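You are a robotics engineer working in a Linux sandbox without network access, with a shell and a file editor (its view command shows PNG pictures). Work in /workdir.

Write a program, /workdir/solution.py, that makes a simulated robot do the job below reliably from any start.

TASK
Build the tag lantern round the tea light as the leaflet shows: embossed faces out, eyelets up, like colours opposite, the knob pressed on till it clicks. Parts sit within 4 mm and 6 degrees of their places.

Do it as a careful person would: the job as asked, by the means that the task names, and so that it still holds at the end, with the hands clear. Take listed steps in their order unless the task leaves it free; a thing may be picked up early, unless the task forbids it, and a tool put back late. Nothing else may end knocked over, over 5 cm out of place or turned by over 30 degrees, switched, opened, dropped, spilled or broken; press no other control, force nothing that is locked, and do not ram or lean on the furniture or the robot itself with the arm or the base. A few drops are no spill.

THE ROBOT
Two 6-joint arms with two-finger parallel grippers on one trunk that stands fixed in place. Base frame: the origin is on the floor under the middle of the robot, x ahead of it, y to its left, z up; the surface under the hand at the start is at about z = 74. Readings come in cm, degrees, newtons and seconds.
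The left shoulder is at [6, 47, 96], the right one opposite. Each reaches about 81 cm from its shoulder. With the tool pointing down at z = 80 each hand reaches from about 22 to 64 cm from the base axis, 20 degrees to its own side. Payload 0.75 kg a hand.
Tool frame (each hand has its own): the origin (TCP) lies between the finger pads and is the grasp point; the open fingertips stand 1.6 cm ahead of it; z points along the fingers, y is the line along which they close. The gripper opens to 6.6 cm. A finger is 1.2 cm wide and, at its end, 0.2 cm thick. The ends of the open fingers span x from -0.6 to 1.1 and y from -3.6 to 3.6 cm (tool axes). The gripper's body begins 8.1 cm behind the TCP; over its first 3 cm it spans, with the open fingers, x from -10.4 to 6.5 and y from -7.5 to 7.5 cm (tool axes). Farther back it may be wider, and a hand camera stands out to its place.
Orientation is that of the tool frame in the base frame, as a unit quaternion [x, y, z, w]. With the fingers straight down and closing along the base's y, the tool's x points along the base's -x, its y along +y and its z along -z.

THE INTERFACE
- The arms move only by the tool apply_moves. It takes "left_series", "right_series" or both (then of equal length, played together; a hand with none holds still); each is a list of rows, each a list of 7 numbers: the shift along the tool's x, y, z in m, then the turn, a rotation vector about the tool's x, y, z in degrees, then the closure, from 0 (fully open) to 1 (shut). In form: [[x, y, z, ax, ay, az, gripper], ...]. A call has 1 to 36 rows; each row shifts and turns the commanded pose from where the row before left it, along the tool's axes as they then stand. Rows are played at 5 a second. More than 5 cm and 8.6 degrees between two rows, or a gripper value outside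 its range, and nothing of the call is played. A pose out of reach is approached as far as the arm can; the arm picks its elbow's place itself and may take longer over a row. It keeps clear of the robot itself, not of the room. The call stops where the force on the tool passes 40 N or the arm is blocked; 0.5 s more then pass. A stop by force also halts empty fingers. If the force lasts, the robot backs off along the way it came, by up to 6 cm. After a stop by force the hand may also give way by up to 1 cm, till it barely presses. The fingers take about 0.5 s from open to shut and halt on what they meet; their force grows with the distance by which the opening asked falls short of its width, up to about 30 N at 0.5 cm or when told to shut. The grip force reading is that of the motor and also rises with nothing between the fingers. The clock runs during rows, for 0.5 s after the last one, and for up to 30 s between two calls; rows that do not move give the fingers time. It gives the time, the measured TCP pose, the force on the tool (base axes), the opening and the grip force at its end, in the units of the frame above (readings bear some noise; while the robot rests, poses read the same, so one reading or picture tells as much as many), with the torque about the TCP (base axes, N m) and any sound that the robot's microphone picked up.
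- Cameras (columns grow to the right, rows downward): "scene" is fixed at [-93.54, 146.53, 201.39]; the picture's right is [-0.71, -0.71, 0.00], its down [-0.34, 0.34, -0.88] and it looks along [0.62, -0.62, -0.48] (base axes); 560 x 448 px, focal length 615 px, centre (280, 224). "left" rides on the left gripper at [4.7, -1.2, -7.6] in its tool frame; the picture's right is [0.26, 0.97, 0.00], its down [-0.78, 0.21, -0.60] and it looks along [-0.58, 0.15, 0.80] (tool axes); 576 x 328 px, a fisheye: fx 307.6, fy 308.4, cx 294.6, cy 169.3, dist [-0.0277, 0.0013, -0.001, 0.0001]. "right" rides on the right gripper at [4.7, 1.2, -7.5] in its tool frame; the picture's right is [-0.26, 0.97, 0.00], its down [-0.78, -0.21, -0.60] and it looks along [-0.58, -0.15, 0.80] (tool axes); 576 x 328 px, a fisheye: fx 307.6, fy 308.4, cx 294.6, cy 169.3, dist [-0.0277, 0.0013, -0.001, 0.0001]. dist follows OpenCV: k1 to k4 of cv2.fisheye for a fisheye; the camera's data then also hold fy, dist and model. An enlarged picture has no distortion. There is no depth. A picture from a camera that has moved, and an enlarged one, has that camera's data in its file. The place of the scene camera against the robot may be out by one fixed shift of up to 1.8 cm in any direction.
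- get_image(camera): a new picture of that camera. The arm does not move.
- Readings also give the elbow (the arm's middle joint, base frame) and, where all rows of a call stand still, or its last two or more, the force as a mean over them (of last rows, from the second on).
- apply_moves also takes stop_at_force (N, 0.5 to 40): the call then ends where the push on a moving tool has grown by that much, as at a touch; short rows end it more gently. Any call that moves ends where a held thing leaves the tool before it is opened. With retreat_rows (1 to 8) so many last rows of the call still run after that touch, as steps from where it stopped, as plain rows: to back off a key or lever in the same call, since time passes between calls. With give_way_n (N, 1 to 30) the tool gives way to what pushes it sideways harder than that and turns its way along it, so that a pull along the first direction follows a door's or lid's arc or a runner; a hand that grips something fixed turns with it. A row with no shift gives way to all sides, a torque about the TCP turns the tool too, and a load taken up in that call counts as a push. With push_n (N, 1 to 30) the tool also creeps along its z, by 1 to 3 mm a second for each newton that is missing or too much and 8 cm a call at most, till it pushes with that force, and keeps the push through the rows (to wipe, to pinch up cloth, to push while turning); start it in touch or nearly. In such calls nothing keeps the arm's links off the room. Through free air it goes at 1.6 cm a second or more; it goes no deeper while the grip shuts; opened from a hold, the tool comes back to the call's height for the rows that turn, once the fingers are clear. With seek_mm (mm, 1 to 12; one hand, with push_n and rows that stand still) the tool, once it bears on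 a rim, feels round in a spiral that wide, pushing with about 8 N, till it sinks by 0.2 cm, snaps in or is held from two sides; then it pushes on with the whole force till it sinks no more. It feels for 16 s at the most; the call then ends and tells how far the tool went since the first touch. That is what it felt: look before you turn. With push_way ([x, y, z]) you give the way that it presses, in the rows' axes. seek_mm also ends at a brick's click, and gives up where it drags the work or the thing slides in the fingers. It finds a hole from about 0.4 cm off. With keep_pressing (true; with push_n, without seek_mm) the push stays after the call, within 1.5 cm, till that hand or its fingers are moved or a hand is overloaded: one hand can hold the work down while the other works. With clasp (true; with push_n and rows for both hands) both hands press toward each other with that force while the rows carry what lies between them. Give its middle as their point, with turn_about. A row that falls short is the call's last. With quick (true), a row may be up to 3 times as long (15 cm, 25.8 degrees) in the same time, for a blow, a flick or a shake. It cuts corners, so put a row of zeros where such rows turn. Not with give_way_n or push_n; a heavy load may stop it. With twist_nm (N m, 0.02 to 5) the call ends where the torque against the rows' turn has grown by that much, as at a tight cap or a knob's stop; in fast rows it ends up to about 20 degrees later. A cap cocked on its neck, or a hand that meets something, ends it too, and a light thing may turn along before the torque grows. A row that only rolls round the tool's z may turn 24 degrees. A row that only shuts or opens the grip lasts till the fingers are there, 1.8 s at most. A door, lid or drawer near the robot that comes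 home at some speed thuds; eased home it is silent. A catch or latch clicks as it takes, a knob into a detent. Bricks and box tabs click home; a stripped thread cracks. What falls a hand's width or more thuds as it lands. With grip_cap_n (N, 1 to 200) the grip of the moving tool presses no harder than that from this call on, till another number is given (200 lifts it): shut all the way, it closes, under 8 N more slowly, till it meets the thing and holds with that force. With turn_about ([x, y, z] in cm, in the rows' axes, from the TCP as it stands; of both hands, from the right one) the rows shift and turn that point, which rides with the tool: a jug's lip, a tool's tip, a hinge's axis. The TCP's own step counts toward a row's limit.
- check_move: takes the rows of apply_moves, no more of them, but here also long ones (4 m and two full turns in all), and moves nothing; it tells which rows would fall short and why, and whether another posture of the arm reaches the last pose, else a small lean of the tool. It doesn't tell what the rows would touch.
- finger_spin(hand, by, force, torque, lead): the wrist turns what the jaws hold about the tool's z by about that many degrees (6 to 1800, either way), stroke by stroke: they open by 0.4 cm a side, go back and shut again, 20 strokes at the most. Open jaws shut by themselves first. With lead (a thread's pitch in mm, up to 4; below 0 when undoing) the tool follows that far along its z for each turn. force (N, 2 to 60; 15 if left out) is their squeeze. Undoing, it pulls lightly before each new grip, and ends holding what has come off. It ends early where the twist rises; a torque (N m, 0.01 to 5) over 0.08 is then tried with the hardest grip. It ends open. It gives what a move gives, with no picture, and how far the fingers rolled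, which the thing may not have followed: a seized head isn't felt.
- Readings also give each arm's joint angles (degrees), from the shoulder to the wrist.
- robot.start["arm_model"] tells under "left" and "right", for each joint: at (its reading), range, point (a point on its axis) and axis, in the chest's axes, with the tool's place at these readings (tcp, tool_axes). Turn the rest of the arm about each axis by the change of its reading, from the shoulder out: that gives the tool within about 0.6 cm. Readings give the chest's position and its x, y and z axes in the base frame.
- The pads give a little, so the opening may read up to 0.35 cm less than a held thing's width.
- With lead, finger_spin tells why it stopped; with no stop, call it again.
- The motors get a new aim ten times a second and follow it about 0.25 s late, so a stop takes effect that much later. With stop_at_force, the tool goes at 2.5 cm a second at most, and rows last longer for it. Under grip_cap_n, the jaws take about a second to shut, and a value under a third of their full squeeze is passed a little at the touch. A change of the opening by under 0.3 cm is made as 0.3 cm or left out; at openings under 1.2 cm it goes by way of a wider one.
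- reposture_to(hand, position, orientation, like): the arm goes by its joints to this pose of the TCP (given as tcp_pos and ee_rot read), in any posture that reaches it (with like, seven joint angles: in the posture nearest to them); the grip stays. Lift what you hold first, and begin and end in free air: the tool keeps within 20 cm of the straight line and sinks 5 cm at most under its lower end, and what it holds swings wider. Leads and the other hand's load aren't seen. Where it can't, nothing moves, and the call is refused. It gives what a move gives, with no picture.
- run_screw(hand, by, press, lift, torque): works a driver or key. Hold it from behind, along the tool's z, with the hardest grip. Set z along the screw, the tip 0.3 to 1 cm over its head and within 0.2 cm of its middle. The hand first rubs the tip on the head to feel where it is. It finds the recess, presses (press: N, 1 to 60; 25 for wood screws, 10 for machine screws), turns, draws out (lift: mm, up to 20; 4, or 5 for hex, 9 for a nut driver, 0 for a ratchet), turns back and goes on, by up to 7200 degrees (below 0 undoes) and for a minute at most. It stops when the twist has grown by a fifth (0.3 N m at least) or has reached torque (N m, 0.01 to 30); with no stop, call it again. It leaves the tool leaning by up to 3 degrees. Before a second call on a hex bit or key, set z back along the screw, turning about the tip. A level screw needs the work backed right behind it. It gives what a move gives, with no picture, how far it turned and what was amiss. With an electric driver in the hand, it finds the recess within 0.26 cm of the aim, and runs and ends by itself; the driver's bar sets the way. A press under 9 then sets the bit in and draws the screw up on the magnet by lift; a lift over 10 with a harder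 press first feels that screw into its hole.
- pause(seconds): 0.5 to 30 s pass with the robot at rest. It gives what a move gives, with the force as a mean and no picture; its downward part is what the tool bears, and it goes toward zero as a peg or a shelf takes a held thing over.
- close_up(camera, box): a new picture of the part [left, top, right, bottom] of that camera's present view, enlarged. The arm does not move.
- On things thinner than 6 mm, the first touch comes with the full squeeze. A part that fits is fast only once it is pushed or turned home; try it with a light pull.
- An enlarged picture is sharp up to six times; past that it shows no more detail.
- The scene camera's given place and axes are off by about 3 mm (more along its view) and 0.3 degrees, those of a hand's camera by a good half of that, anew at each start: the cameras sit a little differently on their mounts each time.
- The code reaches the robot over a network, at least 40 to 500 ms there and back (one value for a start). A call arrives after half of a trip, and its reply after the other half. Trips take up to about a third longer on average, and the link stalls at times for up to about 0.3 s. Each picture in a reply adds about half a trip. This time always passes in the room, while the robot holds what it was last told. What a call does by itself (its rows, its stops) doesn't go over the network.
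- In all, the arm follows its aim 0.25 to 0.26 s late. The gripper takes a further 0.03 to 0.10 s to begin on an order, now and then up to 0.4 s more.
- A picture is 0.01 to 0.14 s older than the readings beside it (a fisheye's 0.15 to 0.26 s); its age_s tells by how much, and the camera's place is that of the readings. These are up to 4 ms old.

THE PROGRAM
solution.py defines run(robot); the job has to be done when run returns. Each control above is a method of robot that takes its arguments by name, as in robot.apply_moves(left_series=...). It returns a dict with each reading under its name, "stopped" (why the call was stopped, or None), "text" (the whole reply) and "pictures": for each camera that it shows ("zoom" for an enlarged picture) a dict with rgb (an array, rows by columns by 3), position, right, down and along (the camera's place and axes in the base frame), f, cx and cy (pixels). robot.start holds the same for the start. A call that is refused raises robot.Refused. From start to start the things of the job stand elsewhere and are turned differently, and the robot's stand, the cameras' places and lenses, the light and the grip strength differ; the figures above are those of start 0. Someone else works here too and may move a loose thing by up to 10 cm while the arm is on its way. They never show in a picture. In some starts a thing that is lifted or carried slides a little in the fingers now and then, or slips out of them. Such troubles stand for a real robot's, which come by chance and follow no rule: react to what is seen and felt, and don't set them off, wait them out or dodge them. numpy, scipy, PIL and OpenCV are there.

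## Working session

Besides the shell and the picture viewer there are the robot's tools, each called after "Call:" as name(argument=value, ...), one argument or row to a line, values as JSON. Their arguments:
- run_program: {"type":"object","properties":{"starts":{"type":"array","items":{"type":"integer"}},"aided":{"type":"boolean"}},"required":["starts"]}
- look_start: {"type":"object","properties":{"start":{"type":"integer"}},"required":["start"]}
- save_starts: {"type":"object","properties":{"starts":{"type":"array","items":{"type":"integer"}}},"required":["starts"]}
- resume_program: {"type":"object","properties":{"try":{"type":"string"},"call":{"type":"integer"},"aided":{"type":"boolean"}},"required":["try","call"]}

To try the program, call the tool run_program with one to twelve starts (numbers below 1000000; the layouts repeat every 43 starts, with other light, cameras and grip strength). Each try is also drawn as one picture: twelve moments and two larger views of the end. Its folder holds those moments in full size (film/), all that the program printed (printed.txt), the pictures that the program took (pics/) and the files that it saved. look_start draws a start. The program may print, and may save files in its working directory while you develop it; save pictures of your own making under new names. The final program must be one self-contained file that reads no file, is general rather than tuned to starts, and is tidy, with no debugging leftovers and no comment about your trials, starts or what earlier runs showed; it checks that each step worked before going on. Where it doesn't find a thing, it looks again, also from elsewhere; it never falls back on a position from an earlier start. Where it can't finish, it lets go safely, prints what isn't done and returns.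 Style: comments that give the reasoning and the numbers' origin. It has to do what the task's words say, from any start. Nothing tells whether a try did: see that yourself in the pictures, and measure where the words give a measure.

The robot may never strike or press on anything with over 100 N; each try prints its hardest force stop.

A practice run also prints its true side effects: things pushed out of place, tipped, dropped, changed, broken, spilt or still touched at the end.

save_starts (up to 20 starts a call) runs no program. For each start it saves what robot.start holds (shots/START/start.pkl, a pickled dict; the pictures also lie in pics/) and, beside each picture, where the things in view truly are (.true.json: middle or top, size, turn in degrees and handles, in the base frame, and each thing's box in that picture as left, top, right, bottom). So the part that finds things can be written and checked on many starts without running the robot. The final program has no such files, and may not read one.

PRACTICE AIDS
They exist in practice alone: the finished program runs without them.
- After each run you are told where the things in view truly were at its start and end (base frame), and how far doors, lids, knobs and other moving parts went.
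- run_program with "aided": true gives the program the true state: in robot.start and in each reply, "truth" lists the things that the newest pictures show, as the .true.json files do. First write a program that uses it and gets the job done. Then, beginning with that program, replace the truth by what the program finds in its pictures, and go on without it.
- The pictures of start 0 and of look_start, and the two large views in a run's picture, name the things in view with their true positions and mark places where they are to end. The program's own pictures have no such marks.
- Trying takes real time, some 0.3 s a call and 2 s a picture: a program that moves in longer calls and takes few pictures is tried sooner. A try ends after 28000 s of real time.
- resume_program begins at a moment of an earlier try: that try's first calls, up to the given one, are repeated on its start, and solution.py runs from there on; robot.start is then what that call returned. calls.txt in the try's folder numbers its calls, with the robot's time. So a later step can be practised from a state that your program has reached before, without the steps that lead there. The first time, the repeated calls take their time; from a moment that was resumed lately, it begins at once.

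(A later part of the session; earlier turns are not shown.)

```bash
cd /workdir; cat src/p55_survey.py; cat dev/dev.py
```

```text
# ======================================================================================
# The survey: the arms' offsets, and where the parts lie.
# ======================================================================================

GRID_STEP = 0.5
GRID = np.stack(np.meshgrid(np.arange(24, 68, GRID_STEP), np.arange(-62, 54, GRID_STEP), indexing="ij"), -1)


def around(place, radius):
    return np.linalg.norm(GRID - place[:2], axis=-1) < radius


def patches(views, test, width, heights, known=()):
    """A map of the table: how much each place looks like a patch of that colour and width."""
    total, count = np.zeros((2, GRID[..., 0].size))
    for view, z in itertools.product(views, heights):
        points = np.c_[GRID.reshape(-1, 2), np.full(len(total), z)]
        seen = view.sees(points, known)
        if seen.any():
            total[seen] += test(view.colours(view.project(points[seen])))
            count[seen] += 1
    share = (total / (count + 0.3 * len(heights))).reshape(GRID.shape[:2])
    inner, outer = (cv2.blur(share, (2 * int(size / GRID_STEP / 2) + 1,) * 2) for size in (0.8 * width, width + 5))
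    return inner - outer


def peaks(score, count, least=0.05):
    """The best places on a map, 4 cm or more apart."""
    score, found = score.copy(), []
    while len(found) < count and score.max() > least:
        found.append(GRID[np.unravel_index(score.argmax(), score.shape)])
        score[around(found[-1], 4)] = 0
    return found


def board_pose(score, places):
    """The pose of a board that puts all its places on high spots of a map."""
    best = -np.inf, None
    for yaw in range(-30, 31, 2):
        steps = np.round(np.array(places) @ turn([0, 0, yaw])[:2, :2].T / GRID_STEP).astype(int)
        total = sum(np.roll(np.sqrt(score.clip(0)), -step, (0, 1)) for step in steps)
        if total.max() > best[0]:
            best = total.max(), upright([*GRID[np.unravel_index(total.argmax(), total.shape)], BOARD_Z], yaw)
    return best[1]


def axis_turns(tilts, apart):
    """Turns that tilt the z axis by these angles, in directions about `apart` degrees from each other."""
    return [turn(tilt * heading(way)) for tilt in tilts
            for way in np.linspace(0, 360, max(1, round(360 * np.sin(tilt * RAD) / apart)), endpoint=False)]


# How a loose part shows from afar (colour, width, height), and how it may lie: the height of its
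# origin over the ground and the doubt of that, the turns to try and the doubt of the tilt round each.
Look = collections.namedtuple("Look", "test width height origin depth turns tilt")
QUARTER = [turn([0, 0, yaw]) for yaw in range(0, 90, 15)]
LOOKS = {FOOT: Look(is_dark_wood, 10, 76.0, FOOT_HEIGHT, 1.2, QUARTER, 3),
         FRAME: Look(is_dark_wood, 9, 76.3, 0.7, 0.6, QUARTER, 6),
         ROOF: Look(is_red_copper, 8, 76.5, 1.3, 0.6, QUARTER, 7),
         TEA_LIGHT: Look(is_pale, 3.8, 76.0, 0.2, 0.4, axis_turns((0, 20), 20), 7),
         KNOB: Look(is_jet, 2, 75.6, 1.05, 0.25, axis_turns(range(0, 181, 30), 30), 10)}
ENOUGH_SUPPORT = 0.55


class Survey(Cell):
    def __init__(self, robot):
        super().__init__(robot)
        self.foot, self.tea_light = Body(np.eye(4), FOOT, name="foot"), Body(np.eye(4), TEA_LIGHT, name="tea light")
        self.frame, self.roof = Body(np.eye(4), FRAME, name="frame"), Body(np.eye(4), ROOF, name="roof")
        self.knob = Body(np.eye(4), KNOB, name="knob")
        self.posts, self.tags = [], []

    def survey(self):
        # Until the parts are known, the hands keep above all that may stand on the table, and off the shelf at its left.
        unknown = Body(np.eye(4), make_blocks(((25, 70), (-55, 45), (70, 90)), ((63, 90), (-30, 30), (70, 102)),
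                                              ((51, 100), (51, 110), (60, 112))))
        self.furniture.append(unknown)
        self.find_mount(self.left)
        self.find_mount(self.right)
        self.calibrate()
        left, right = self.overlook(self.left), self.overlook(self.right)
        self.posts = self.find_board(self.left, left, POST_BOARD, POST_PLACES, {POST: is_jet})
        self.tags = self.find_board(self.right, right, TAG_BOARD, TAG_PLACES, {PINK_TAG: is_pink, TEAL_TAG: is_teal})
        # From the tag board's middle, the table begins 20 cm nearer. The leaflet begins 15 cm or more farther
        # and leans back by 29 degrees; the shelf begins 11 cm farther and 89 cm to the left.
        x, y, _ = self.tags[0].parent.at
        leaflet = np.vstack([box_corners((x + front, x + 45), (-60, 30), (z,)) for front, z in ((15, 74), (29.5, 101))])
        shelf = make_blocks(((x + 10.5, 100), (y + 88, 110), (60, 112)))
        self.furniture += [Body(np.eye(4), Shape().solid(leaflet, edges=False)), Body(np.eye(4), shelf)]
        self.furniture.remove(unknown)
        self.table_front = x - 19
        self.open_table = (GRID[..., 0] > self.table_front) & ((GRID[..., 0] < x + 16) | (GRID[..., 1] > 30))
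        self.find(self.left, self.frame, left)
        self.find(self.left, self.tea_light, left)
        self.find(self.right, self.roof, right)

    def park(self, arm):
        side = np.sign(arm.shoulder[1])
        self.travel(arm, tool([32, 40 * side, 105], -20 * side))

    def find_mount(self, arm):
        """A hand's camera may sit 6 mm off its given place, which is more than some grips are deep.
        Its own fingertips show by how much; if their background is poor, it looks again elsewhere."""
        fingers = Body(np.eye(4), make_fingertips(arm.reading("opening")))
        for _ in range(2):
            view = self.picture(arm)
            view.blockers, view.camera = [], Body(arm.mount, doubt=(0.15, 0.15, 0.3, 0.17, 0.17, 0.17))
            if Fit([view], [fingers], [view.camera]).run().support()[0] > 0.7:
                arm.mount = view.camera.T
                return arm.refresh()
            self.park(arm)

    def calibrate(self):
        """Each joint truly stands some degrees off its reading. Both hands look at the foot from
        three sides; the offsets are those under which it is one foot, lying flat on the table."""
        for _ in range(3):
            sightings = []
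            for arm in (self.left, self.right):
                arm.offsets, arm.doubt = np.zeros(6), RAW_DOUBT
            for arm in (self.left, self.right):
                self.park(self.other(arm))
                for slant, swing in ((35, 0), (50, 25), (40, -25)):
                    self.sight_foot(arm, slant, swing, bool(sightings))
                    sightings.append((arm, arm.joints(), inverse(self.foot.T) @ arm.hand.world))
                    misfit = self.solve_offsets(sightings)
            # If the foot was moved meanwhile, the sightings don't agree.
            if misfit < 4:
                self.left.doubt = self.right.doubt = HAND_DOUBT
                self.things.append(self.foot)
                return
        raise Trouble("the arms' offsets could not be measured")

    def sight_foot(self, arm, slant, swing, known):
        """Lays the foot on a picture, with the hand taken to be where it is believed. A finger or the
        picture's edge may cut it off, so the likeliest patch gets a second look that is aimed at it."""
        look = LOOKS[FOOT]
        for spot in [self.foot.at[:2]] * known + [(46, -3), (37, -3), (55, -3), (42, 8), (42, -14)]:
            with contextlib.suppress(Trouble):  # a spot may be out of this arm's sight
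                for _ in range(2):
                    points = np.r_[spot, look.height] + square_stack((6, 0))
                    azimuth = bearing(spot - arm.shoulder[:2]) + swing
                    self.travel(arm, self.viewpoint(arm, points, 30, slant, [azimuth]), 3)
                    score = patches([self.overview(arm)], look.test, look.width, [look.height])
                    places = peaks(score * (np.abs(GRID[..., 1]) < 22), 2)
                    if any(self.examine(arm, self.foot, place)[0] > ENOUGH_SUPPORT for place in places):
                        return
                    if not places:
                        break
                    spot = places[0]
        raise Lost(self.foot)

    def solve_offsets(self, sightings):
        """Fits the offsets and the foot's place; returns the largest misfit, in units of the usual one."""
        def foot_at(x):
            return upright([x[12], x[13], TABLE_Z + FOOT_HEIGHT], x[14])

        def misfits(x):
            found = []
            for arm, joints, from_foot in sightings:
                hand = arm.kinematics.forward(joints + (x[:6] if arm is self.left else x[6:12]))
                quarter = 90 * np.round((yaw_of(hand @ inverse(from_foot)) - x[14]) / 90)
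                found.append(difference(hand, foot_at(x) @ upright((0, 0, 0), quarter) @ from_foot))
            return np.r_[(np.array(found) / [0.2, 0.2, 0.3, 0.3, 0.3, 0.3]).ravel(), x[:12] / 4]

        fit = least_squares(misfits, np.r_[self.left.offsets, self.right.offsets, self.foot.at[:2], yaw_of(self.foot.T)])
        self.left.offsets, self.right.offsets, self.foot.T = fit.x[:6], fit.x[6:12], foot_at(fit.x)
        return np.abs(fit.fun).max()

    def overview(self, arm):
        """The camera's whole view; the hands count as a little larger than they are, lest they pass for parts."""
        view = self.picture(arm)
        own = Body(arm.hand.T, make_hand(round(arm.reading("opening"), 1), 0.3))
        view.blockers = [own] + [Body(T, shape) for shape, T in self.other(arm).bodies()]
        return view

    def overlook(self, arm, again=0):
        """Four views of the arm's half of the table, of which the fingers hide much; `again`, from other places."""
        side, views = np.sign(arm.shoulder[1]), []
        self.park(self.other(arm))
        places = ((8, -20), (15, 0), (27, 0), (41, -15)), ((8, 0), (12, -35), (22, 20), (46, -30))
        for y, swing in places[again % 2]:
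            with contextlib.suppress(Trouble):  # the other views may do
                self.travel(arm, tool((34 + 6 * again, y * side, 101), swing * side, -12 + 8 * again * (y < 16)), 3)
                views.append(self.overview(arm))
        return views

    def find_board(self, arm, views, shape, places, kinds):
        """Finds a board by the four parts that stand on it, and returns those."""
        for again in range(1, 4):
            maps = {kind: patches(views, test, 2, (78, 80.5, 83)) for kind, test in kinds.items()}
            board = Body(board_pose(sum(maps.values()), places), shape, doubt=(0.7, 0.7, 0.02, 0.05, 0.05, 3), name="board")
            parts = []
            for x, y in places:
                near = around(apply(board.T, [x, y, 0]), 1.5)
                kind = max(maps, key=lambda kind: maps[kind][near].sum())
                parts.append(Body(upright((x, y, 0), 180), kind, board, name="post" if kind is POST else "tag"))
            self.things += [board] + parts
            points = np.vstack([apply(part.world, part.shape.corners) for part in parts])
            self.park(self.other(arm))
            self.travel(arm, self.viewpoint(arm, points, 34, 45, [yaw_of(board.T)]), 3)
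            fit = Fit([self.picture(arm, points, 2)], parts, [board]).search().run()
            if min(fit.support(part)[0] for part in parts) > 0.25:
                return parts
            del self.things[-5:]
            views = self.overlook(arm, again % 3)
        raise Trouble(f"the {parts[0].name}s are nowhere to be seen")

    def ground(self, place):
        """The height of the table or board at a place."""
        boards = [body for body in self.things if body.name == "board"]
        on_board = any(np.abs(apply(inverse(board.T), [*place[:2], 0])[:2]).max() < 13 for board in boards)
        return BOARD_Z if on_board else TABLE_Z

    def examine(self, arm, part, place):
        """Lays a part, turned every way it may lie, on an enlarged picture of a place."""
        look = LOOKS[part.shape]
        half = 0.6 * look.width
        view = self.picture(arm, np.r_[place, look.height] + square_stack((half, -1), (half, 2)), 1.5)
        part.parent = None
        return self.try_turns([view], part, [*place, self.ground(place) + look.origin]), view

    def try_turns(self, views, part, at):
        look = LOOKS[part.shape]
        part.doubt = np.array([0.7, 0.7, look.depth, look.tilt, look.tilt, 6])
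        return best_of(part, [pose(at, R) for R in look.turns],
                       lambda: Fit(views, [part], [part]).search().search(0.4).polish((5, 3)).merit(10, 40))

    def find(self, arm, part, views=None):
        """Finds a loose part: first its colour from afar, then its edges from two sides."""
        if part.name in ("post", "tag") and self.look_again(arm, part):
            return self.things.append(part)
        if part.shape not in LOOKS:
            raise Trouble(f"the {part.name} no longer stands, and can't be picked up lying flat")
        look, other = LOOKS[part.shape], self.other(arm)
        hope = 1.0 * (self.open_table & ~around(self.foot.at, 6))
        for arm, again in ((arm, 0), (arm, 1), (other, 0), (arm, 2), (other, 1)):
            score = patches(views or self.overlook(arm, again), look.test, look.width, [look.height], self.things)
            views = None
            for place in peaks(score * hope, 3):
                with contextlib.suppress(Trouble):  # a place may be out of this arm's sight
                    if self.inspect(arm, part, place):
                        return self.things.append(part)
                hope[around(place, 3)] *= 0.4  # so that others get their turn
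        raise Trouble(f"the {part.name} is nowhere to be seen")

    def forget(self, part):
        self.things = [body for body in self.things if body is not part]
        part.attach(None)

    def look_again(self, arm, part):
        """Whether a part shows, from some two sides, about where it was thought to stand."""
        points, believed = outline(part), part.T
        sight = [(body.shape, body.world) for body in self.things]
        self.park(self.other(arm))
        for swings in ((40, -40), (10, -65), (65, -10)):
            views = []
            for azimuth in bearing(part.at - arm.shoulder) + np.array(swings):
                self.travel(arm, self.viewpoint(arm, points, 28, 50, [azimuth], [(part.shape, part.world)], sight))
                views.append(self.picture(arm, points, 1.5))
            part.doubt = np.array([0.7, 0.7, 0.7, 3, 3, 4])
            Fit(views, [part], [part]).run()
            fit = Fit(views, [part], [part] + [view.camera.parent for view in views]).search(0.3).polish()
            if fit.support()[0] > 0.8 * ENOUGH_SUPPORT:
                return True
            part.T = believed
        return False

    def inspect(self, arm, part, place):
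        look = LOOKS[part.shape]
        points = np.r_[place, look.height] + square_stack((0.4 * look.width, 0))
        radial = bearing(points[0] - arm.shoulder)
        sight = [(body.shape, body.world) for body in self.things if body is not part]
        self.park(self.other(arm))
        # The part may reach 7 cm above the table, and so may others that are yet to be found.
        low = [(make_blocks(((20, 70), (-62, 50), (70, 81))), np.eye(4))]
        distance = 15 + look.width
        self.travel(arm, self.viewpoint(arm, points, distance, 35, [radial + 25], low, sight), 3)
        share, first = self.examine(arm, part, place)
        if share < 0.8 * ENOUGH_SUPPORT:
            return False
        self.travel(arm, self.viewpoint(arm, points, distance, 55, [radial - 25], low, sight), 3)
        second = self.picture(arm, apply(part.world, part.shape.corners), 1.5)
        Fit([second], [part], [arm.hand]).search(1.5).search(0.4)
        self.try_turns([first, second], part, part.at)
        fit = Fit([first, second], [part], [part, first.camera.parent, arm.hand]).search(0.3).polish()
        return fit.support()[0] > ENOUGH_SUPPORT
"""instrumentation for the src program"""
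from load import *
import load, io, traceback, os
LOG=open('log.txt','w'); CALLS=open('moves.txt','w'); NC=[0]; T0=time.time(); TRUTH={}; NSAVE=[0]; SAVE=[True]
def log(*a): print('%4d %4.0fs'%(NC[0],time.time()-T0),*a,file=LOG,flush=True)
def save(name,ims,cols=None,sc=1.):
    if not SAVE[0]: return
    NSAVE[0]+=1; sheet(ims,cols or min(len(ims),4),sc,out='v%04d_%03d_%s.jpg'%(NC[0],NSAVE[0],name.replace(' ','')))
_call=Link.call
def call(self,control,**kw):
    NC[0]+=1; r=_call(self,control,**kw)
    for t in r.get('truth') or []:
        L=TRUTH.setdefault(t['name'],[]); L[:]=[u for u in L if ('post' in t['name'] or 'tag' in t['name']) and 'board' not in t['name'] and np.linalg.norm(np.subtract(u['centre'],t['centre']))>2]+[t]
    if 'time_s' in r:
        side='left' if 'left_series' in kw else 'right'
        print(NC[0],control,side,len(kw.get(side+'_series',[])),{k:v for k,v in kw.items() if 'series' not in k},'t',r['time_s'],r[side+'_tcp_pos'],'q',r[side+'_joint angles'],'F',r[side+'_contact_force'],'op',r[side+'_opening'],'STOP '+str(r['stopped']) if r['stopped'] else '',[l for l in r['text'].split('\n') if not l.startswith(('time_s','left_','right_','chest','truth','left joints allow','right joints allow'))],file=CALLS,flush=True)
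    return r
Link.call=call
MID={'foot':-1.1,'tea light':1.8,'frame':.5,'roof':1.575,'knob':0,'post':6.7,'tag':5.4}
def err(part):
    key={'post':'grooved','tag':'pierced','roof':'copper'}.get(part.name,part.name); c=apply(part.world,[0,0,MID[part.name]])
    ts=[t for n,L in TRUTH.items() if key in n for t in L]
    s='%s at %s yaw %.0f tilt %.1f'%(part.name,c,yaw_of(part.world),tilt_of(part.world))
    if not ts: return s
    t=min(ts,key=lambda t:np.linalg.norm(c-t['centre']))
    return s+' | err %s yaw %.0f true tilt %s'%(c-t['centre'],wrap(yaw_of(part.world)-t['yaw'],90),t['tilt'])
def after(cls,name):
    def deco(g):
        f=getattr(cls,name)
        def w(self,*a,**k):
            r=f(self,*a,**k); g(self,r,*a,**k); return r
        setattr(cls,name,w)
    return deco
LAST=[None]
@after(Fit,'polish')
def _(self,r,*a,**k): LAST[0]=self
def show(name,F=None,sc=1.):
    F=F or LAST[0]; save(name,[overlay(v,F.targets) for v in F.views],sc=sc)
@after(Survey,'examine')
def _(self,r,arm,part,place,*a): log('  examine',part.name,place,'share %.2f'%r[0]); save('ex_'+part.name,[overlay(r[1],[part])])
@after(Survey,'solve_offsets')
def _(self,r,s):
    if len(s)==6: log('offsets',self.left.offsets,self.right.offsets,'misfit %.1f'%r,err(self.foot))
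@after(Survey,'inspect')
def _(self,r,arm,part,place): log('inspect',r,np.array(LAST[0].support()),err(part)); show('in_'+part.name)
@after(Survey,'find_board')
def _(self,r,*a): log('board',[round(LAST[0].support(p)[0],2) for p in r],err(r[0]),err(r[-1])); show('board')
@after(Survey,'overlook')
def _(self,r,*a): save('over',[v.rgb[::-1,::-1,::-1].clip(0,255).astype('u1') for v in r])
SEAT=[None]
def before(cls,name):
    def deco(g):
        f=getattr(cls,name)
        def w(self,*a,**k):
            g(self,*a,**k); return f(self,*a,**k)
        setattr(cls,name,w)
    return deco
def grip_text(G):
    z=G[:3,2]; return 'lean %.0f toward %.0f x %s'%(np.arccos(np.clip(-z[2],-1,1))/RAD,bearing(z),G[:3,0])
@after(Hands,'plan')
def _(self,r,arm,part,*a):
    if r is None: log('plan NONE',part.name); dump(f'fail_{NC[0]}_plan',self); return
    log('plan',arm.side,part.name,'pick',grip_text(part.world@r[0]),'seat',grip_text(r[2]@r[0]),r[2][:3,3],'tilt',round(tilt_of(r[2])),'q',*[q.round() for q in (arm.posture(part.world@r[0]),arm.posture(r[2]@r[0])) if q is not None])
@before(Builder,'recover')
def _(self,part,trouble):
    log('!! RECOVER',part.name,repr(trouble),[f'{f.name}:{f.lineno}' for f in traceback.extract_tb(trouble.__traceback__) if f.name!='w'])
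    checkpoint(self,'rec%d'%NC[0])
    if isinstance(trouble,Lost): log('   support',np.array(LAST[0].support())); show('lost')
@after(Arm,'bear_down')
def _(self,r,j,d): log('  bear %.1f'%d,difference(self.pose(),self.pose(j)),'F',self.reading('contact_force'),self.reading('ft_torque'),r['stopped'] or '',[l for l in r['text'].split('\n') if 'heard' in l])
@after(Hands,'take')
def _(self,r,arm,part,*a): log('took',np.array(LAST[0].support()),'open',arm.reading('opening'),'F',arm.reading('contact_force'),err(part))
@before(Arm,'settle')
def _(self,T,within=0,*a,**k):
    if within==.1: show('take'); log('  at grip',np.array(LAST[0].support()),err(LAST[0].targets[0]))
@after(Arm,'settle')
def _(self,r,T,within=0,tries=0,point=(0,0,0)): log('  settled',(apply(self.pose(),point)-apply(T,point))*10,'mm')
@before(Builder,'insert')
def _(self,arm,joint,seat,base): SEAT[0]=(seat,base,joint,arm.held)
def rel(self):
    seat,base,joint,part=SEAT[0]; e=inverse(self.aim(seat,base))@part.world
    return 'rel %s %s'%(e[:3,3]-[0,0,joint.depth],turn_of(e).round(1))
@after(Hands,'measure')
def _(self,F,arm,base,*a,**k):
    log('  measure',rel(self),*(['grooves',np.array([apply(inverse(arm.held.world)@p.world,(POST_LENGTH-1)*UP)[:2] for p in base]).round(2).tolist()] if arm.held.name=='tag' else []),'own/side',*['%.2f/%d'%Fit(vs,[arm.held],[arm.pads]).support() for vs in ([v for v in F.views if v.camera is arm.camera],[v for v in F.views if v.camera is not arm.camera])],'sup',[round(F.support(b)[0],2) for b in F.targets],'pads',arm.pads.T[:3,3],turn_of(arm.pads.T).round(1),'tops',[(apply(b.T,POST_LENGTH*UP)[:2]-PITCH*np.sign(b.T[:2,3])).round(2).tolist() for b in base if b.shape is POST]); show('m_'+arm.held.name,F)
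@after(Arm,'line')
def _(self,r,*poses,**k):
    if k.get('free',True)==False: log('  touchy line miss',difference(self.pose(),poses[-1]),'F',self.reading('contact_force'))
@after(Builder,'confirm')
def _(self,r,arm,part,seat):
    e=inverse(seat.world)@part.world; log('confirm',r,e[:3,3],turn_of(e).round(1),np.array(LAST[0].support(part)),err(part)); show('c_'+part.name)
@after(Hands,'line_up')
def _(self,r,arm,goal,points,within):
    grip=arm.pads.T@arm.held.T; m=points.mean(0); z=apply(goal,m)[2]; pt=apply(grip,m)
    log('  lined up',((apply(inverse(goal)@arm.pose(arm.dipped(arm.joints(),pt,z))@grip,points)-points)[:,:2]*10).round(1).tolist(),rel(self))
@after(Hands,'dip')
def _(self,r,arm,d): log('  dipped',rel(self),'F',arm.reading('contact_force'))
@after(Hands,'side_views')
def _(self,r,*a): log('  side %.2f'%LAST[0].support()[0],err(self.foot))
KD=[]
@after(Arm,'play')
def _(self,r,*a,**k):
    q=self.joints(); c=self.kinematics.solve(self.command,q)
    if c is None or r['stopped']: return
    T,P,A=self.kinematics.chain(q); F=np.array(self.reading('contact_force')); M=np.array(self.reading('ft_torque'))
    KD.append(np.r_[self.side=='left',c-q,np.cross(A,(T[:3,3]-P)/100)@F+A@M])
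    if len(KD)%20==0: np.save('kd.npy',KD)
@after(Builder,'find_lantern')
def _(self,r,arm): log('foot',np.array(LAST[0].support()),err(self.foot))
@after(Builder,'building_place')
def _(self,r,*a): log('place',bool(a),r[:2,3],round(yaw_of(r)),r is self.foot.T)
@after(Builder,'fit')
def _(self,r,arm,part,*a): checkpoint(self,'%02d'%len(self.built))
SHAPES={k:v for k,v in vars(load).items() if isinstance(v,Shape)}
class P(pickle.Pickler):
    def persistent_id(self,o):
        if isinstance(o,Link): return 'link'
        if isinstance(o,Shape):
            for k,v in SHAPES.items():
                if v is o: return k
def checkpoint(cell,name):
    with open(f'cp_{name}.pkl','wb') as f: P(f).dump((NC[0],cell))
    log('== checkpoint',name)
def dump(name,cell,*extra):
    with open(f'{name}.pkl','wb') as f: P(f).dump(({k:v for k,v in cell.link.readings.items() if k not in('pictures','truth')},cell,extra))
def offline(path):
    class R: start={}
    link=Link(R)
    class U(pickle.Unpickler):
        def persistent_load(self,k): return link if k=='link' else SHAPES[k]
    link.readings,cell,extra=U(open(path,'rb')).load(); return cell,extra
def dump_on_trouble(cls,name):
    f=getattr(cls,name)
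    def w(self,*a,**k):
        try: return f(self,*a,**k)
        except Trouble as t:
            log('!!',name,t)
            try: dump(f'fail_{NC[0]}_{name}',self,[list(x) if hasattr(x,'__next__') else x for x in a],k)
            except Exception as e: log('no dump',e)
            raise
    setattr(cls,name,w)
for n in ('travel','viewpoint'): dump_on_trouble(Cell,n)
def restore(robot,path):
    link=Link(robot)
    class U(pickle.Unpickler):
        def persistent_load(self,k): return link if k=='link' else SHAPES[k]
    NC[0],cell=U(open(path,'rb')).load(); return cell

@after(Survey,'find_mount')
def _(self,r,arm): log('mount',arm.side,np.array(LAST[0].support()),(inverse(LAST[0].start[0])@arm.mount)[:3,3])
@after(Hands,'find_in_hand')
def _(self,r,arm):
    F=Fit(LAST[0].views,[arm.held],[arm.pads,self.other(arm).hand]); F.search(2).run(); log('in hand',np.array(F.support()),arm.pads.T[:3,3],turn_of(arm.pads.T).round(1),err(arm.held)); show('inhand',F)
@after(Survey,'look_again')
def _(self,r,arm,part): log('look again',r,np.array(LAST[0].support()),err(part)); show('again')
@after(Hands,'set_down')
def _(self,r,arm,seat): log('set down',err(arm.held),'F',arm.reading('contact_force'))
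```

```bash
cd /workdir; ls runs/042_start260 | head -30; grep -n "RECOVER\|checkpoint\|confirm" runs/042_start260/log.txt | cut -c1-220 | head -50; awk '$1>=455 && $1<=600' runs/042_start260/log.txt | cut -c1-330 | head -70
```

```text
calls.txt
cp_02.pkl
cp_03.pkl
cp_04.pkl
cp_05.pkl
cp_06.pkl
cp_07.pkl
cp_08.pkl
cp_09.pkl
cp_10.pkl
cp_11.pkl
cp_12.pkl
cp_13.pkl
cp_rec1010.pkl
cp_rec576.pkl
cp_rec813.pkl
film
film.png
kd.npy
log.txt
moves.txt
pics
printed.txt
solution.py
v0008_001_ex_foot.jpg
v0011_002_ex_foot.jpg
v0014_003_ex_foot.jpg
v0015_004_ex_foot.jpg
v0019_005_ex_foot.jpg
v0022_006_ex_foot.jpg
58: 152  176s confirm True [ 0.07 -0.07  0.09] [0.7 0.1 0.6] [  0.78 198.  ] tea light at [35.79 -6.75 77.59] yaw 11 tilt 0.7 | err [-0.21  0.25  0.09] yaw 24 true tilt 0
59: 152  176s == checkpoint 02
73: 190  209s confirm True [-0.02 -0.02 -0.03] [ 0.  -0.   0.3] [  0.91 820.  ] post at [39.13 -9.48 81.27] yaw 100 tilt 0.0 | err [-0.37  0.22 -0.03] yaw 1 true tilt 0
74: 190  209s == checkpoint 03
88: 228  250s confirm True [-0.01  0.01 -0.02] [ 0.1  0.1 -0.7] [  0.83 898.  ] post at [ 32.92 -10.31  81.28] yaw 99 tilt 0.2 | err [-0.18  0.39 -0.02] yaw -0 true tilt 0
89: 228  250s == checkpoint 04
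110: 279  306s confirm True [-0.    0.   -0.02] [ 0.   0.  -0.3] [  0.83 898.  ] post at [38.01 -3.11 81.28] yaw 100 tilt 0.0 | err [-0.09  0.09 -0.02] yaw 0 true tilt 0
111: 279  306s == checkpoint 05
125: 318  358s confirm True [-0.03  0.02  0.  ] [ 0.1  0.  -0.6] [  0.9 902. ] post at [31.68 -3.99 81.3 ] yaw 100 tilt 0.1 | err [-0.12  0.31  0.  ] yaw -0 true tilt 0
126: 318  358s == checkpoint 06
220: 576  671s !! RECOVER tag Trouble("the tag won't go in") ['keep_trying:234', '<lambda>:222', 'place:259', 'insert:339']
221: 576  671s == checkpoint rec576
312: 813  928s !! RECOVER tag Trouble("the tag won't go in") ['keep_trying:234', '<lambda>:222', 'place:259', 'insert:339']
313: 813  928s == checkpoint rec813
396:1010 1091s !! RECOVER tag Trouble("the tag won't go in") ['keep_trying:234', '<lambda>:222', 'place:259', 'insert:339']
397:1010 1091s == checkpoint rec1010
419:1054 1131s confirm True [-0.06  0.14  0.01] [ 0.7  0.6 -0.2] [  0.91 194.  ] tag at [34.62 -3.33 81.61] yaw 100 tilt 0.9 | err [-0.28  0.47  0.01] yaw 0 true tilt 90
420:1054 1131s == checkpoint 07
445:1111 1180s confirm True [0.08 0.17 0.08] [0.9 0.2 0.9] [  0.65 122.  ] tag at [36.02 -9.78 81.68] yaw -79 tilt 0.9 | err [-0.08  0.12  0.08] yaw 0 true tilt 90
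446:1111 1180s == checkpoint 08
472:1169 1232s confirm True [-0.35 -0.11  0.03] [-0.   1.5 -0.2] [  0.89 132.  ] tag at [32.44 -6.88 81.63] yaw -170 tilt 1.5 | err [0.04 0.52 0.03] yaw 0 true tilt 90
473:1169 1232s == checkpoint 09
498:1234 1287s confirm True [ 0.79 -0.06  0.07] [-1.1 -4.2 -0.6] [ 0.94 92.  ] tag at [38.63 -6.08 81.66] yaw 10 tilt 4.3 | err [0.03 0.22 0.06] yaw -0 true tilt 90
499:1234 1287s == checkpoint 10
514:1271 1317s confirm True [-0.03  0.04  0.09] [-0.2  0.  -0.1] [   0.9 1040. ] frame at [35.15 -6.87 87.79] yaw 10 tilt 0.2 | err [-0.25 -0.07  0.09] yaw 0 true tilt 0
515:1271 1317s == checkpoint 11
528:1311 1353s confirm True [ 0.28 -0.09 -0.  ] [-0.1  0.1 -0.1] [  0.77 902.  ] roof at [35.25 -7.05 89.78] yaw 9 tilt 0.2 | err [-0.25 -0.15 -0.22] yaw -1 true tilt 0
529:1311 1353s == checkpoint 12
546:1360 1396s confirm True [-0.   -0.03  0.14] [-0.3 -0.6 -0.9] [  0.86 200.  ] knob at [35.27 -6.88 93.05] yaw 9 tilt 0.7 | err [-0.33  0.02  0.05] yaw -10 true tilt 0
547:1360 1396s == checkpoint 13
 455  518s   touchy line miss [-0.1  -0.02  0.13  0.39  0.12  0.04] F [3.7, 4.4, 0.0]
 457  520s   side 0.71 foot at [35.59 -7.13 75.1 ] yaw 13 tilt 0.0 | err [ 0.09 -0.33  0.  ] yaw 3 true tilt 0
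 459  525s   measure rel [0.03 0.13 0.41] [-0.1 -0.2  0.6] grooves [[-0.06, -3.34], [-0.0, 3.09]] own/side 0.92/236 0.76/129 sup [0.93, 0.98, 0.92, 0.35, 0.91, 0.86] pads [-0.03  0.01 -0.04] [-0.  -0.1 -0.1] tops [[0.07, -0.1], [-0.07, 0.01]]
 469  529s   lined up [[0.2, 0.6], [0.1, 0.6]] rel [0.08 0.   0.52] [-0.2 -0.4  0. ]
 470  530s   dipped rel [-0.02  0.14 -0.7 ] [0.6 0.4 0.1] F [-3.8, -6.2, -0.7]
 472  533s   side 0.72 foot at [35.57 -7.12 75.1 ] yaw 13 tilt 0.0 | err [ 0.07 -0.32  0.  ] yaw 3 true tilt 0
 474  540s   measure rel [-0.01  0.7  -0.7 ] [0.6 0.4 0.4] grooves [[-0.01, -4.4], [0.04, 3.09]] own/side 0.88/224 0.81/131 sup [0.9, 0.96, 0.94, 0.65, 0.9, 0.86] pads [-0.02  0.02 -0.06] [-0.  -0.1 -0.1] tops [[1.27, -0.18], [-0.02, 0.01]]
 475  542s   touchy line miss [-0.03 -0.06 -0.03  0.11  0.02  0.09] F [-4.2, -7.3, -1.7]
 477  544s   side 0.69 foot at [35.57 -7.11 75.1 ] yaw 13 tilt 0.0 | err [ 0.07 -0.31  0.  ] yaw 3 true tilt 0
 479  550s   measure rel [0.02 0.21 1.37] [ 0.7  0.2 -0.1] grooves [[0.0, -3.41], [-0.01, 2.95]] own/side 0.88/238 0.92/105 sup [0.92, 0.97, 0.91, 0.35, 0.89, 0.9] pads [-0.02  0.01 -0.07] [-0.1  0.  -0. ] tops [[0.08, -0.1], [0.02, 0.0]]
 481  552s   touchy line miss [ 0.05  0.09  0.23  0.27 -0.07 -0.15] F [5.1, 7.3, 1.2]
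 483  554s   side 0.72 foot at [35.58 -7.11 75.1 ] yaw 13 tilt 0.0 | err [ 0.08 -0.31  0.  ] yaw 3 true tilt 0
 485  559s   measure rel [ 0.05 -0.09  0.51] [-0.2 -0.2 -0.2] grooves [[-0.04, -3.07], [-0.07, 3.27]] own/side 0.90/236 0.77/123 sup [0.93, 0.97, 0.91, 0.36, 0.88, 0.86] pads [-0.02  0.01 -0.06] [-0.  -0.1 -0.1] tops [[0.07, -0.09], [0.02, 0.01]]
 497  564s   lined up [[-0.4, 1.0], [-0.3, 1.0]] rel [0.02 0.04 0.47] [-0.2 -0.3 -0. ]
 498  565s   dipped rel [-0.07  0.21 -0.85] [ 0.9  0.6 -0. ] F [-6.5, -8.6, -2.0]
 500  568s   side 0.71 foot at [35.55 -7.13 75.1 ] yaw 13 tilt 0.0 | err [ 0.05 -0.33  0.  ] yaw 3 true tilt 0
 502  573s   measure rel [-0.05  0.7  -0.8 ] [ 0.9  0.6 -0. ] grooves [[0.06, -4.41], [0.06, 3.09]] own/side 0.87/220 0.78/129 sup [0.91, 0.97, 0.96, 0.64, 0.93, 0.84] pads [-0.02  0.02 -0.06] [-0.  -0.1 -0.1] tops [[1.23, -0.14], [-0.08, -0.01]]
 503  575s   touchy line miss [-0.02  0.05  0.2   0.23  0.04 -0.03] F [-6.4, -8.3, -2.2]
 505  577s   side 0.70 foot at [35.55 -7.12 75.1 ] yaw 13 tilt 0.0 | err [ 0.05 -0.32  0.  ] yaw 3 true tilt 0
 507  582s   measure rel [0.08 0.22 1.57] [ 1.   0.2 -0.4] grooves [[-0.04, -3.43], [-0.09, 2.91]] own/side 0.87/238 0.92/101 sup [0.92, 0.95, 0.93, 0.35, 0.9, 0.88] pads [-0.02  0.01 -0.08] [-0.1  0.  -0. ] tops [[0.06, -0.07], [0.02, 0.0]]
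 509  584s   touchy line miss [ 0.05  0.03  0.12  0.24 -0.15 -0.22] F [6.6, 9.1, 1.6]
 511  587s   side 0.72 foot at [35.55 -7.11 75.1 ] yaw 13 tilt 0.0 | err [ 0.05 -0.31  0.  ] yaw 3 true tilt 0
 513  592s   measure rel [ 0.02 -0.06  0.41] [-0.3 -0.1  0.1] grooves [[-0.02, -3.11], [-0.02, 3.27]] own/side 0.91/236 0.70/126 sup [0.92, 0.95, 0.92, 0.4, 0.89, 0.84] pads [-0.01  0.02 -0.12] [-0.  -0.1 -0.1] tops [[0.11, -0.09], [0.02, 0.0]]
 518  595s   lined up [[0.5, 0.6], [0.5, 0.6]] rel [0.1  0.01 0.43] [-0.2 -0.3 -0. ]
 519  596s   dipped rel [-0.03  0.16 -0.73] [ 0.6  0.7 -0. ] F [-3.5, -5.9, -0.7]
 521  599s   side 0.73 foot at [35.56 -7.1  75.1 ] yaw 13 tilt 0.0 | err [ 0.06 -0.3   0.  ] yaw 3 true tilt 0
 523  605s   measure rel [-0.03  0.67 -0.72] [ 0.7  0.6 -0.1] grooves [[0.05, -4.33], [0.03, 3.08]] own/side 0.89/224 0.80/126 sup [0.91, 0.97, 0.97, 0.65, 0.91, 0.86] pads [-0.02  0.02 -0.07] [-0.  -0.1 -0.1] tops [[1.23, -0.11], [0.02, 0.0]]
 524  607s   touchy line miss [ 0.06  0.03  0.1   0.02 -0.11 -0.03] F [-7.1, -9.1, -3.7]
 526  608s   side 0.69 foot at [35.56 -7.1  75.1 ] yaw 13 tilt 0.0 | err [ 0.06 -0.3   0.  ] yaw 3 true tilt 0
 528  613s   measure rel [-0.    0.06  1.52] [ 0.7  0.6 -0.5] grooves [[0.06, -3.25], [-0.0, 3.07]] own/side 0.90/238 0.91/100 sup [0.93, 0.95, 0.96, 0.35, 0.89, 0.9] pads [-0.02  0.01 -0.08] [-0.1  0.  -0. ] tops [[0.05, -0.05], [0.02, 0.0]]
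 530  615s   touchy line miss [-0.08  0.07 -0.07  0.15  0.24 -0.16] F [6.0, 9.8, 1.6]
 532  618s   side 0.73 foot at [35.56 -7.09 75.1 ] yaw 13 tilt 0.0 | err [ 0.06 -0.29  0.  ] yaw 3 true tilt 0
 534  623s   measure rel [0.09 0.07 0.19] [-0.  -0.   0.3] grooves [[-0.1, -3.26], [-0.07, 3.13]] own/side 0.94/236 0.70/130 sup [0.91, 0.97, 0.92, 0.41, 0.89, 0.85] pads [-0.02  0.01 -0.05] [-0.  -0.1 -0. ] tops [[0.11, -0.1], [0.02, 0.0]]
 549  631s   lined up [[-0.7, -0.4], [-0.7, -0.4]] rel [-0.04 -0.07  0.27] [-0.3 -0.  -0.1]
 550  632s   dipped rel [-0.15  0.05 -0.87] [ 0.6  0.8 -0.1] F [-4.5, -5.5, -0.6]
 552  634s   side 0.73 foot at [35.59 -7.13 75.1 ] yaw 13 tilt 0.0 | err [ 0.09 -0.33  0.  ] yaw 3 true tilt 0
 554  638s   measure rel [-0.03  0.73 -0.84] [0.7 0.8 0.3] grooves [[0.02, -4.49], [0.06, 3.15]] own/side 0.91/222 0.80/130 sup [0.92, 0.97, 0.97, 0.73, 0.93, 0.87] pads [-0.02  0.02 -0.07] [-0.  -0.1 -0.1] tops [[1.47, -0.22], [0.02, -0.05]]
 555  640s   touchy line miss [ 0.03 -0.05  0.09  0.    0.   -0.03] F [-6.1, -8.7, -3.3]
 557  643s   side 0.69 foot at [35.58 -7.12 75.1 ] yaw 13 tilt 0.0 | err [ 0.08 -0.32  0.  ] yaw 3 true tilt 0
 559  646s   measure rel [-0.14  0.07  1.49] [ 0.8  0.7 -0.4] grooves [[0.2, -3.29], [0.15, 3.08]] own/side 0.88/238 0.93/101 sup [0.92, 0.96, 0.97, 0.37, 0.88, 0.89] pads [-0.02  0.01 -0.07] [-0.1  0.  -0. ] tops [[0.09, -0.07], [0.02, 0.0]]
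 561  647s   touchy line miss [-0.01  0.06 -0.06  0.24  0.12  0.13] F [6.8, 9.8, 2.5]
 563  650s   side 0.72 foot at [35.59 -7.11 75.1 ] yaw 12 tilt 0.0 | err [ 0.09 -0.31  0.  ] yaw 2 true tilt 0
 565  654s   measure rel [ 0.05 -0.03  0.21] [-0.2 -0.1  0.4] grooves [[-0.07, -3.14], [-0.03, 3.22]] own/side 0.93/236 0.73/129 sup [0.93, 0.94, 0.92, 0.42, 0.9, 0.86] pads [-0.03  0.02 -0.05] [ 0.  -0.1 -0.1] tops [[0.09, -0.09], [0.02, 0.0]]
 570  657s   lined up [[0.4, -0.2], [0.5, -0.2]] rel [ 0.08 -0.05  0.34] [-0.2 -0.3 -0.1]
 571  658s   dipped rel [-0.04  0.01 -0.7 ] [ 0.4  0.4 -0.1] F [-3.3, -3.6, 0.0]
 573  661s   side 0.73 foot at [35.6  -7.11 75.1 ] yaw 12 tilt 0.0 | err [ 0.1  -0.31  0.  ] yaw 2 true tilt 0
 575  669s   measure rel [-0.03  0.62 -0.7 ] [ 0.6  0.3 -0.2] grooves [[0.05, -4.28], [0.02, 3.14]] own/side 0.89/226 0.79/134 sup [0.91, 0.97, 0.97, 0.68, 0.91, 0.85] pads [-0.02  0.02 -0.08] [-0.  -0.1 -0.1] tops [[1.23, -0.09], [0.02, 0.0]]
 576  671s   touchy line miss [-0.06  0.   -0.07 -0.02  0.11  0.09] F [-5.4, -7.8, -2.8]
 576  671s !! RECOVER tag Trouble("the tag won't go in") ['keep_trying:234', '<lambda>:222', 'place:259', 'insert:339']
 576  671s == checkpoint rec576
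 578  674s   touchy line miss [ 0.03  0.    0.06  0.02 -0.11 -0.03] F [-6.6, -8.6, -4.6]
 578  674s plan right tag pick lean 1 toward -146 x [-0.98 -0.2   0.01] seat lean 0 toward -159 x [-0.98 -0.21  0.  ] [34.92 -4.03 76.2 ] tilt 0 q [ 56.  36.  44.   1. 100.  40.] [56. 38. 70.  0. 71. 39.]
 584  683s   side 0.65 foot at [35.36 -6.84 75.1 ] yaw 10 tilt 0.0 | err [-0.14 -0.04  0.  ] yaw 0 true tilt 0
 586  688s   measure rel [-0.49 -0.63  1.88] [0.  0.1 1.2] grooves [[0.45, -2.57], [0.58, 3.81]] own/side 0.90/235 0.69/120 sup [0.85, 0.92, 0.84, 0.31, 0.82, 0.83] pads [-0.02  0.01 -0.05] [-0.  -0.1 -0.1] tops [[0.1, -0.0], [0.01, -0.0]]
 588  689s   touchy line miss [-0.12  0.08  0.26  0.22 -0.11 -0.12] F [5.0, 7.5, 1.4]
 590  692s   side 0.72 foot at [35.39 -6.84 75.1 ] yaw 10 tilt 0.0 | err [-0.11 -0.04  0.  ] yaw 0 true tilt 0
 592  696s   measure rel [0.1  0.   0.57] [-0.2 -0.1  0.5] grooves [[-0.13, -3.15], [-0.08, 3.16]] own/side 0.91/236 0.84/162 sup [0.9, 0.94, 0.89, 0.38, 0.91, 0.88] pads [-0.02  0.01 -0.05] [ 0.  -0.2 -0. ] tops [[0.02, -0.08], [0.01, 0.0]]
 597  699s   lined up [[0.0, 0.3], [0.0, 0.3]] rel [ 0.05 -0.02  0.42] [-0.3 -0.3 -0. ]
 598  700s   dipped rel [-0.21  0.29 -0.91] [ 1.   0.9 -0. ] F [-5.7, -8.5, -1.2]
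 600  705s   side 0.63 foot at [35.42 -7.01 75.1 ] yaw 12 tilt 0.0 | err [-0.08 -0.21  0.  ] yaw 2 true tilt 0
```

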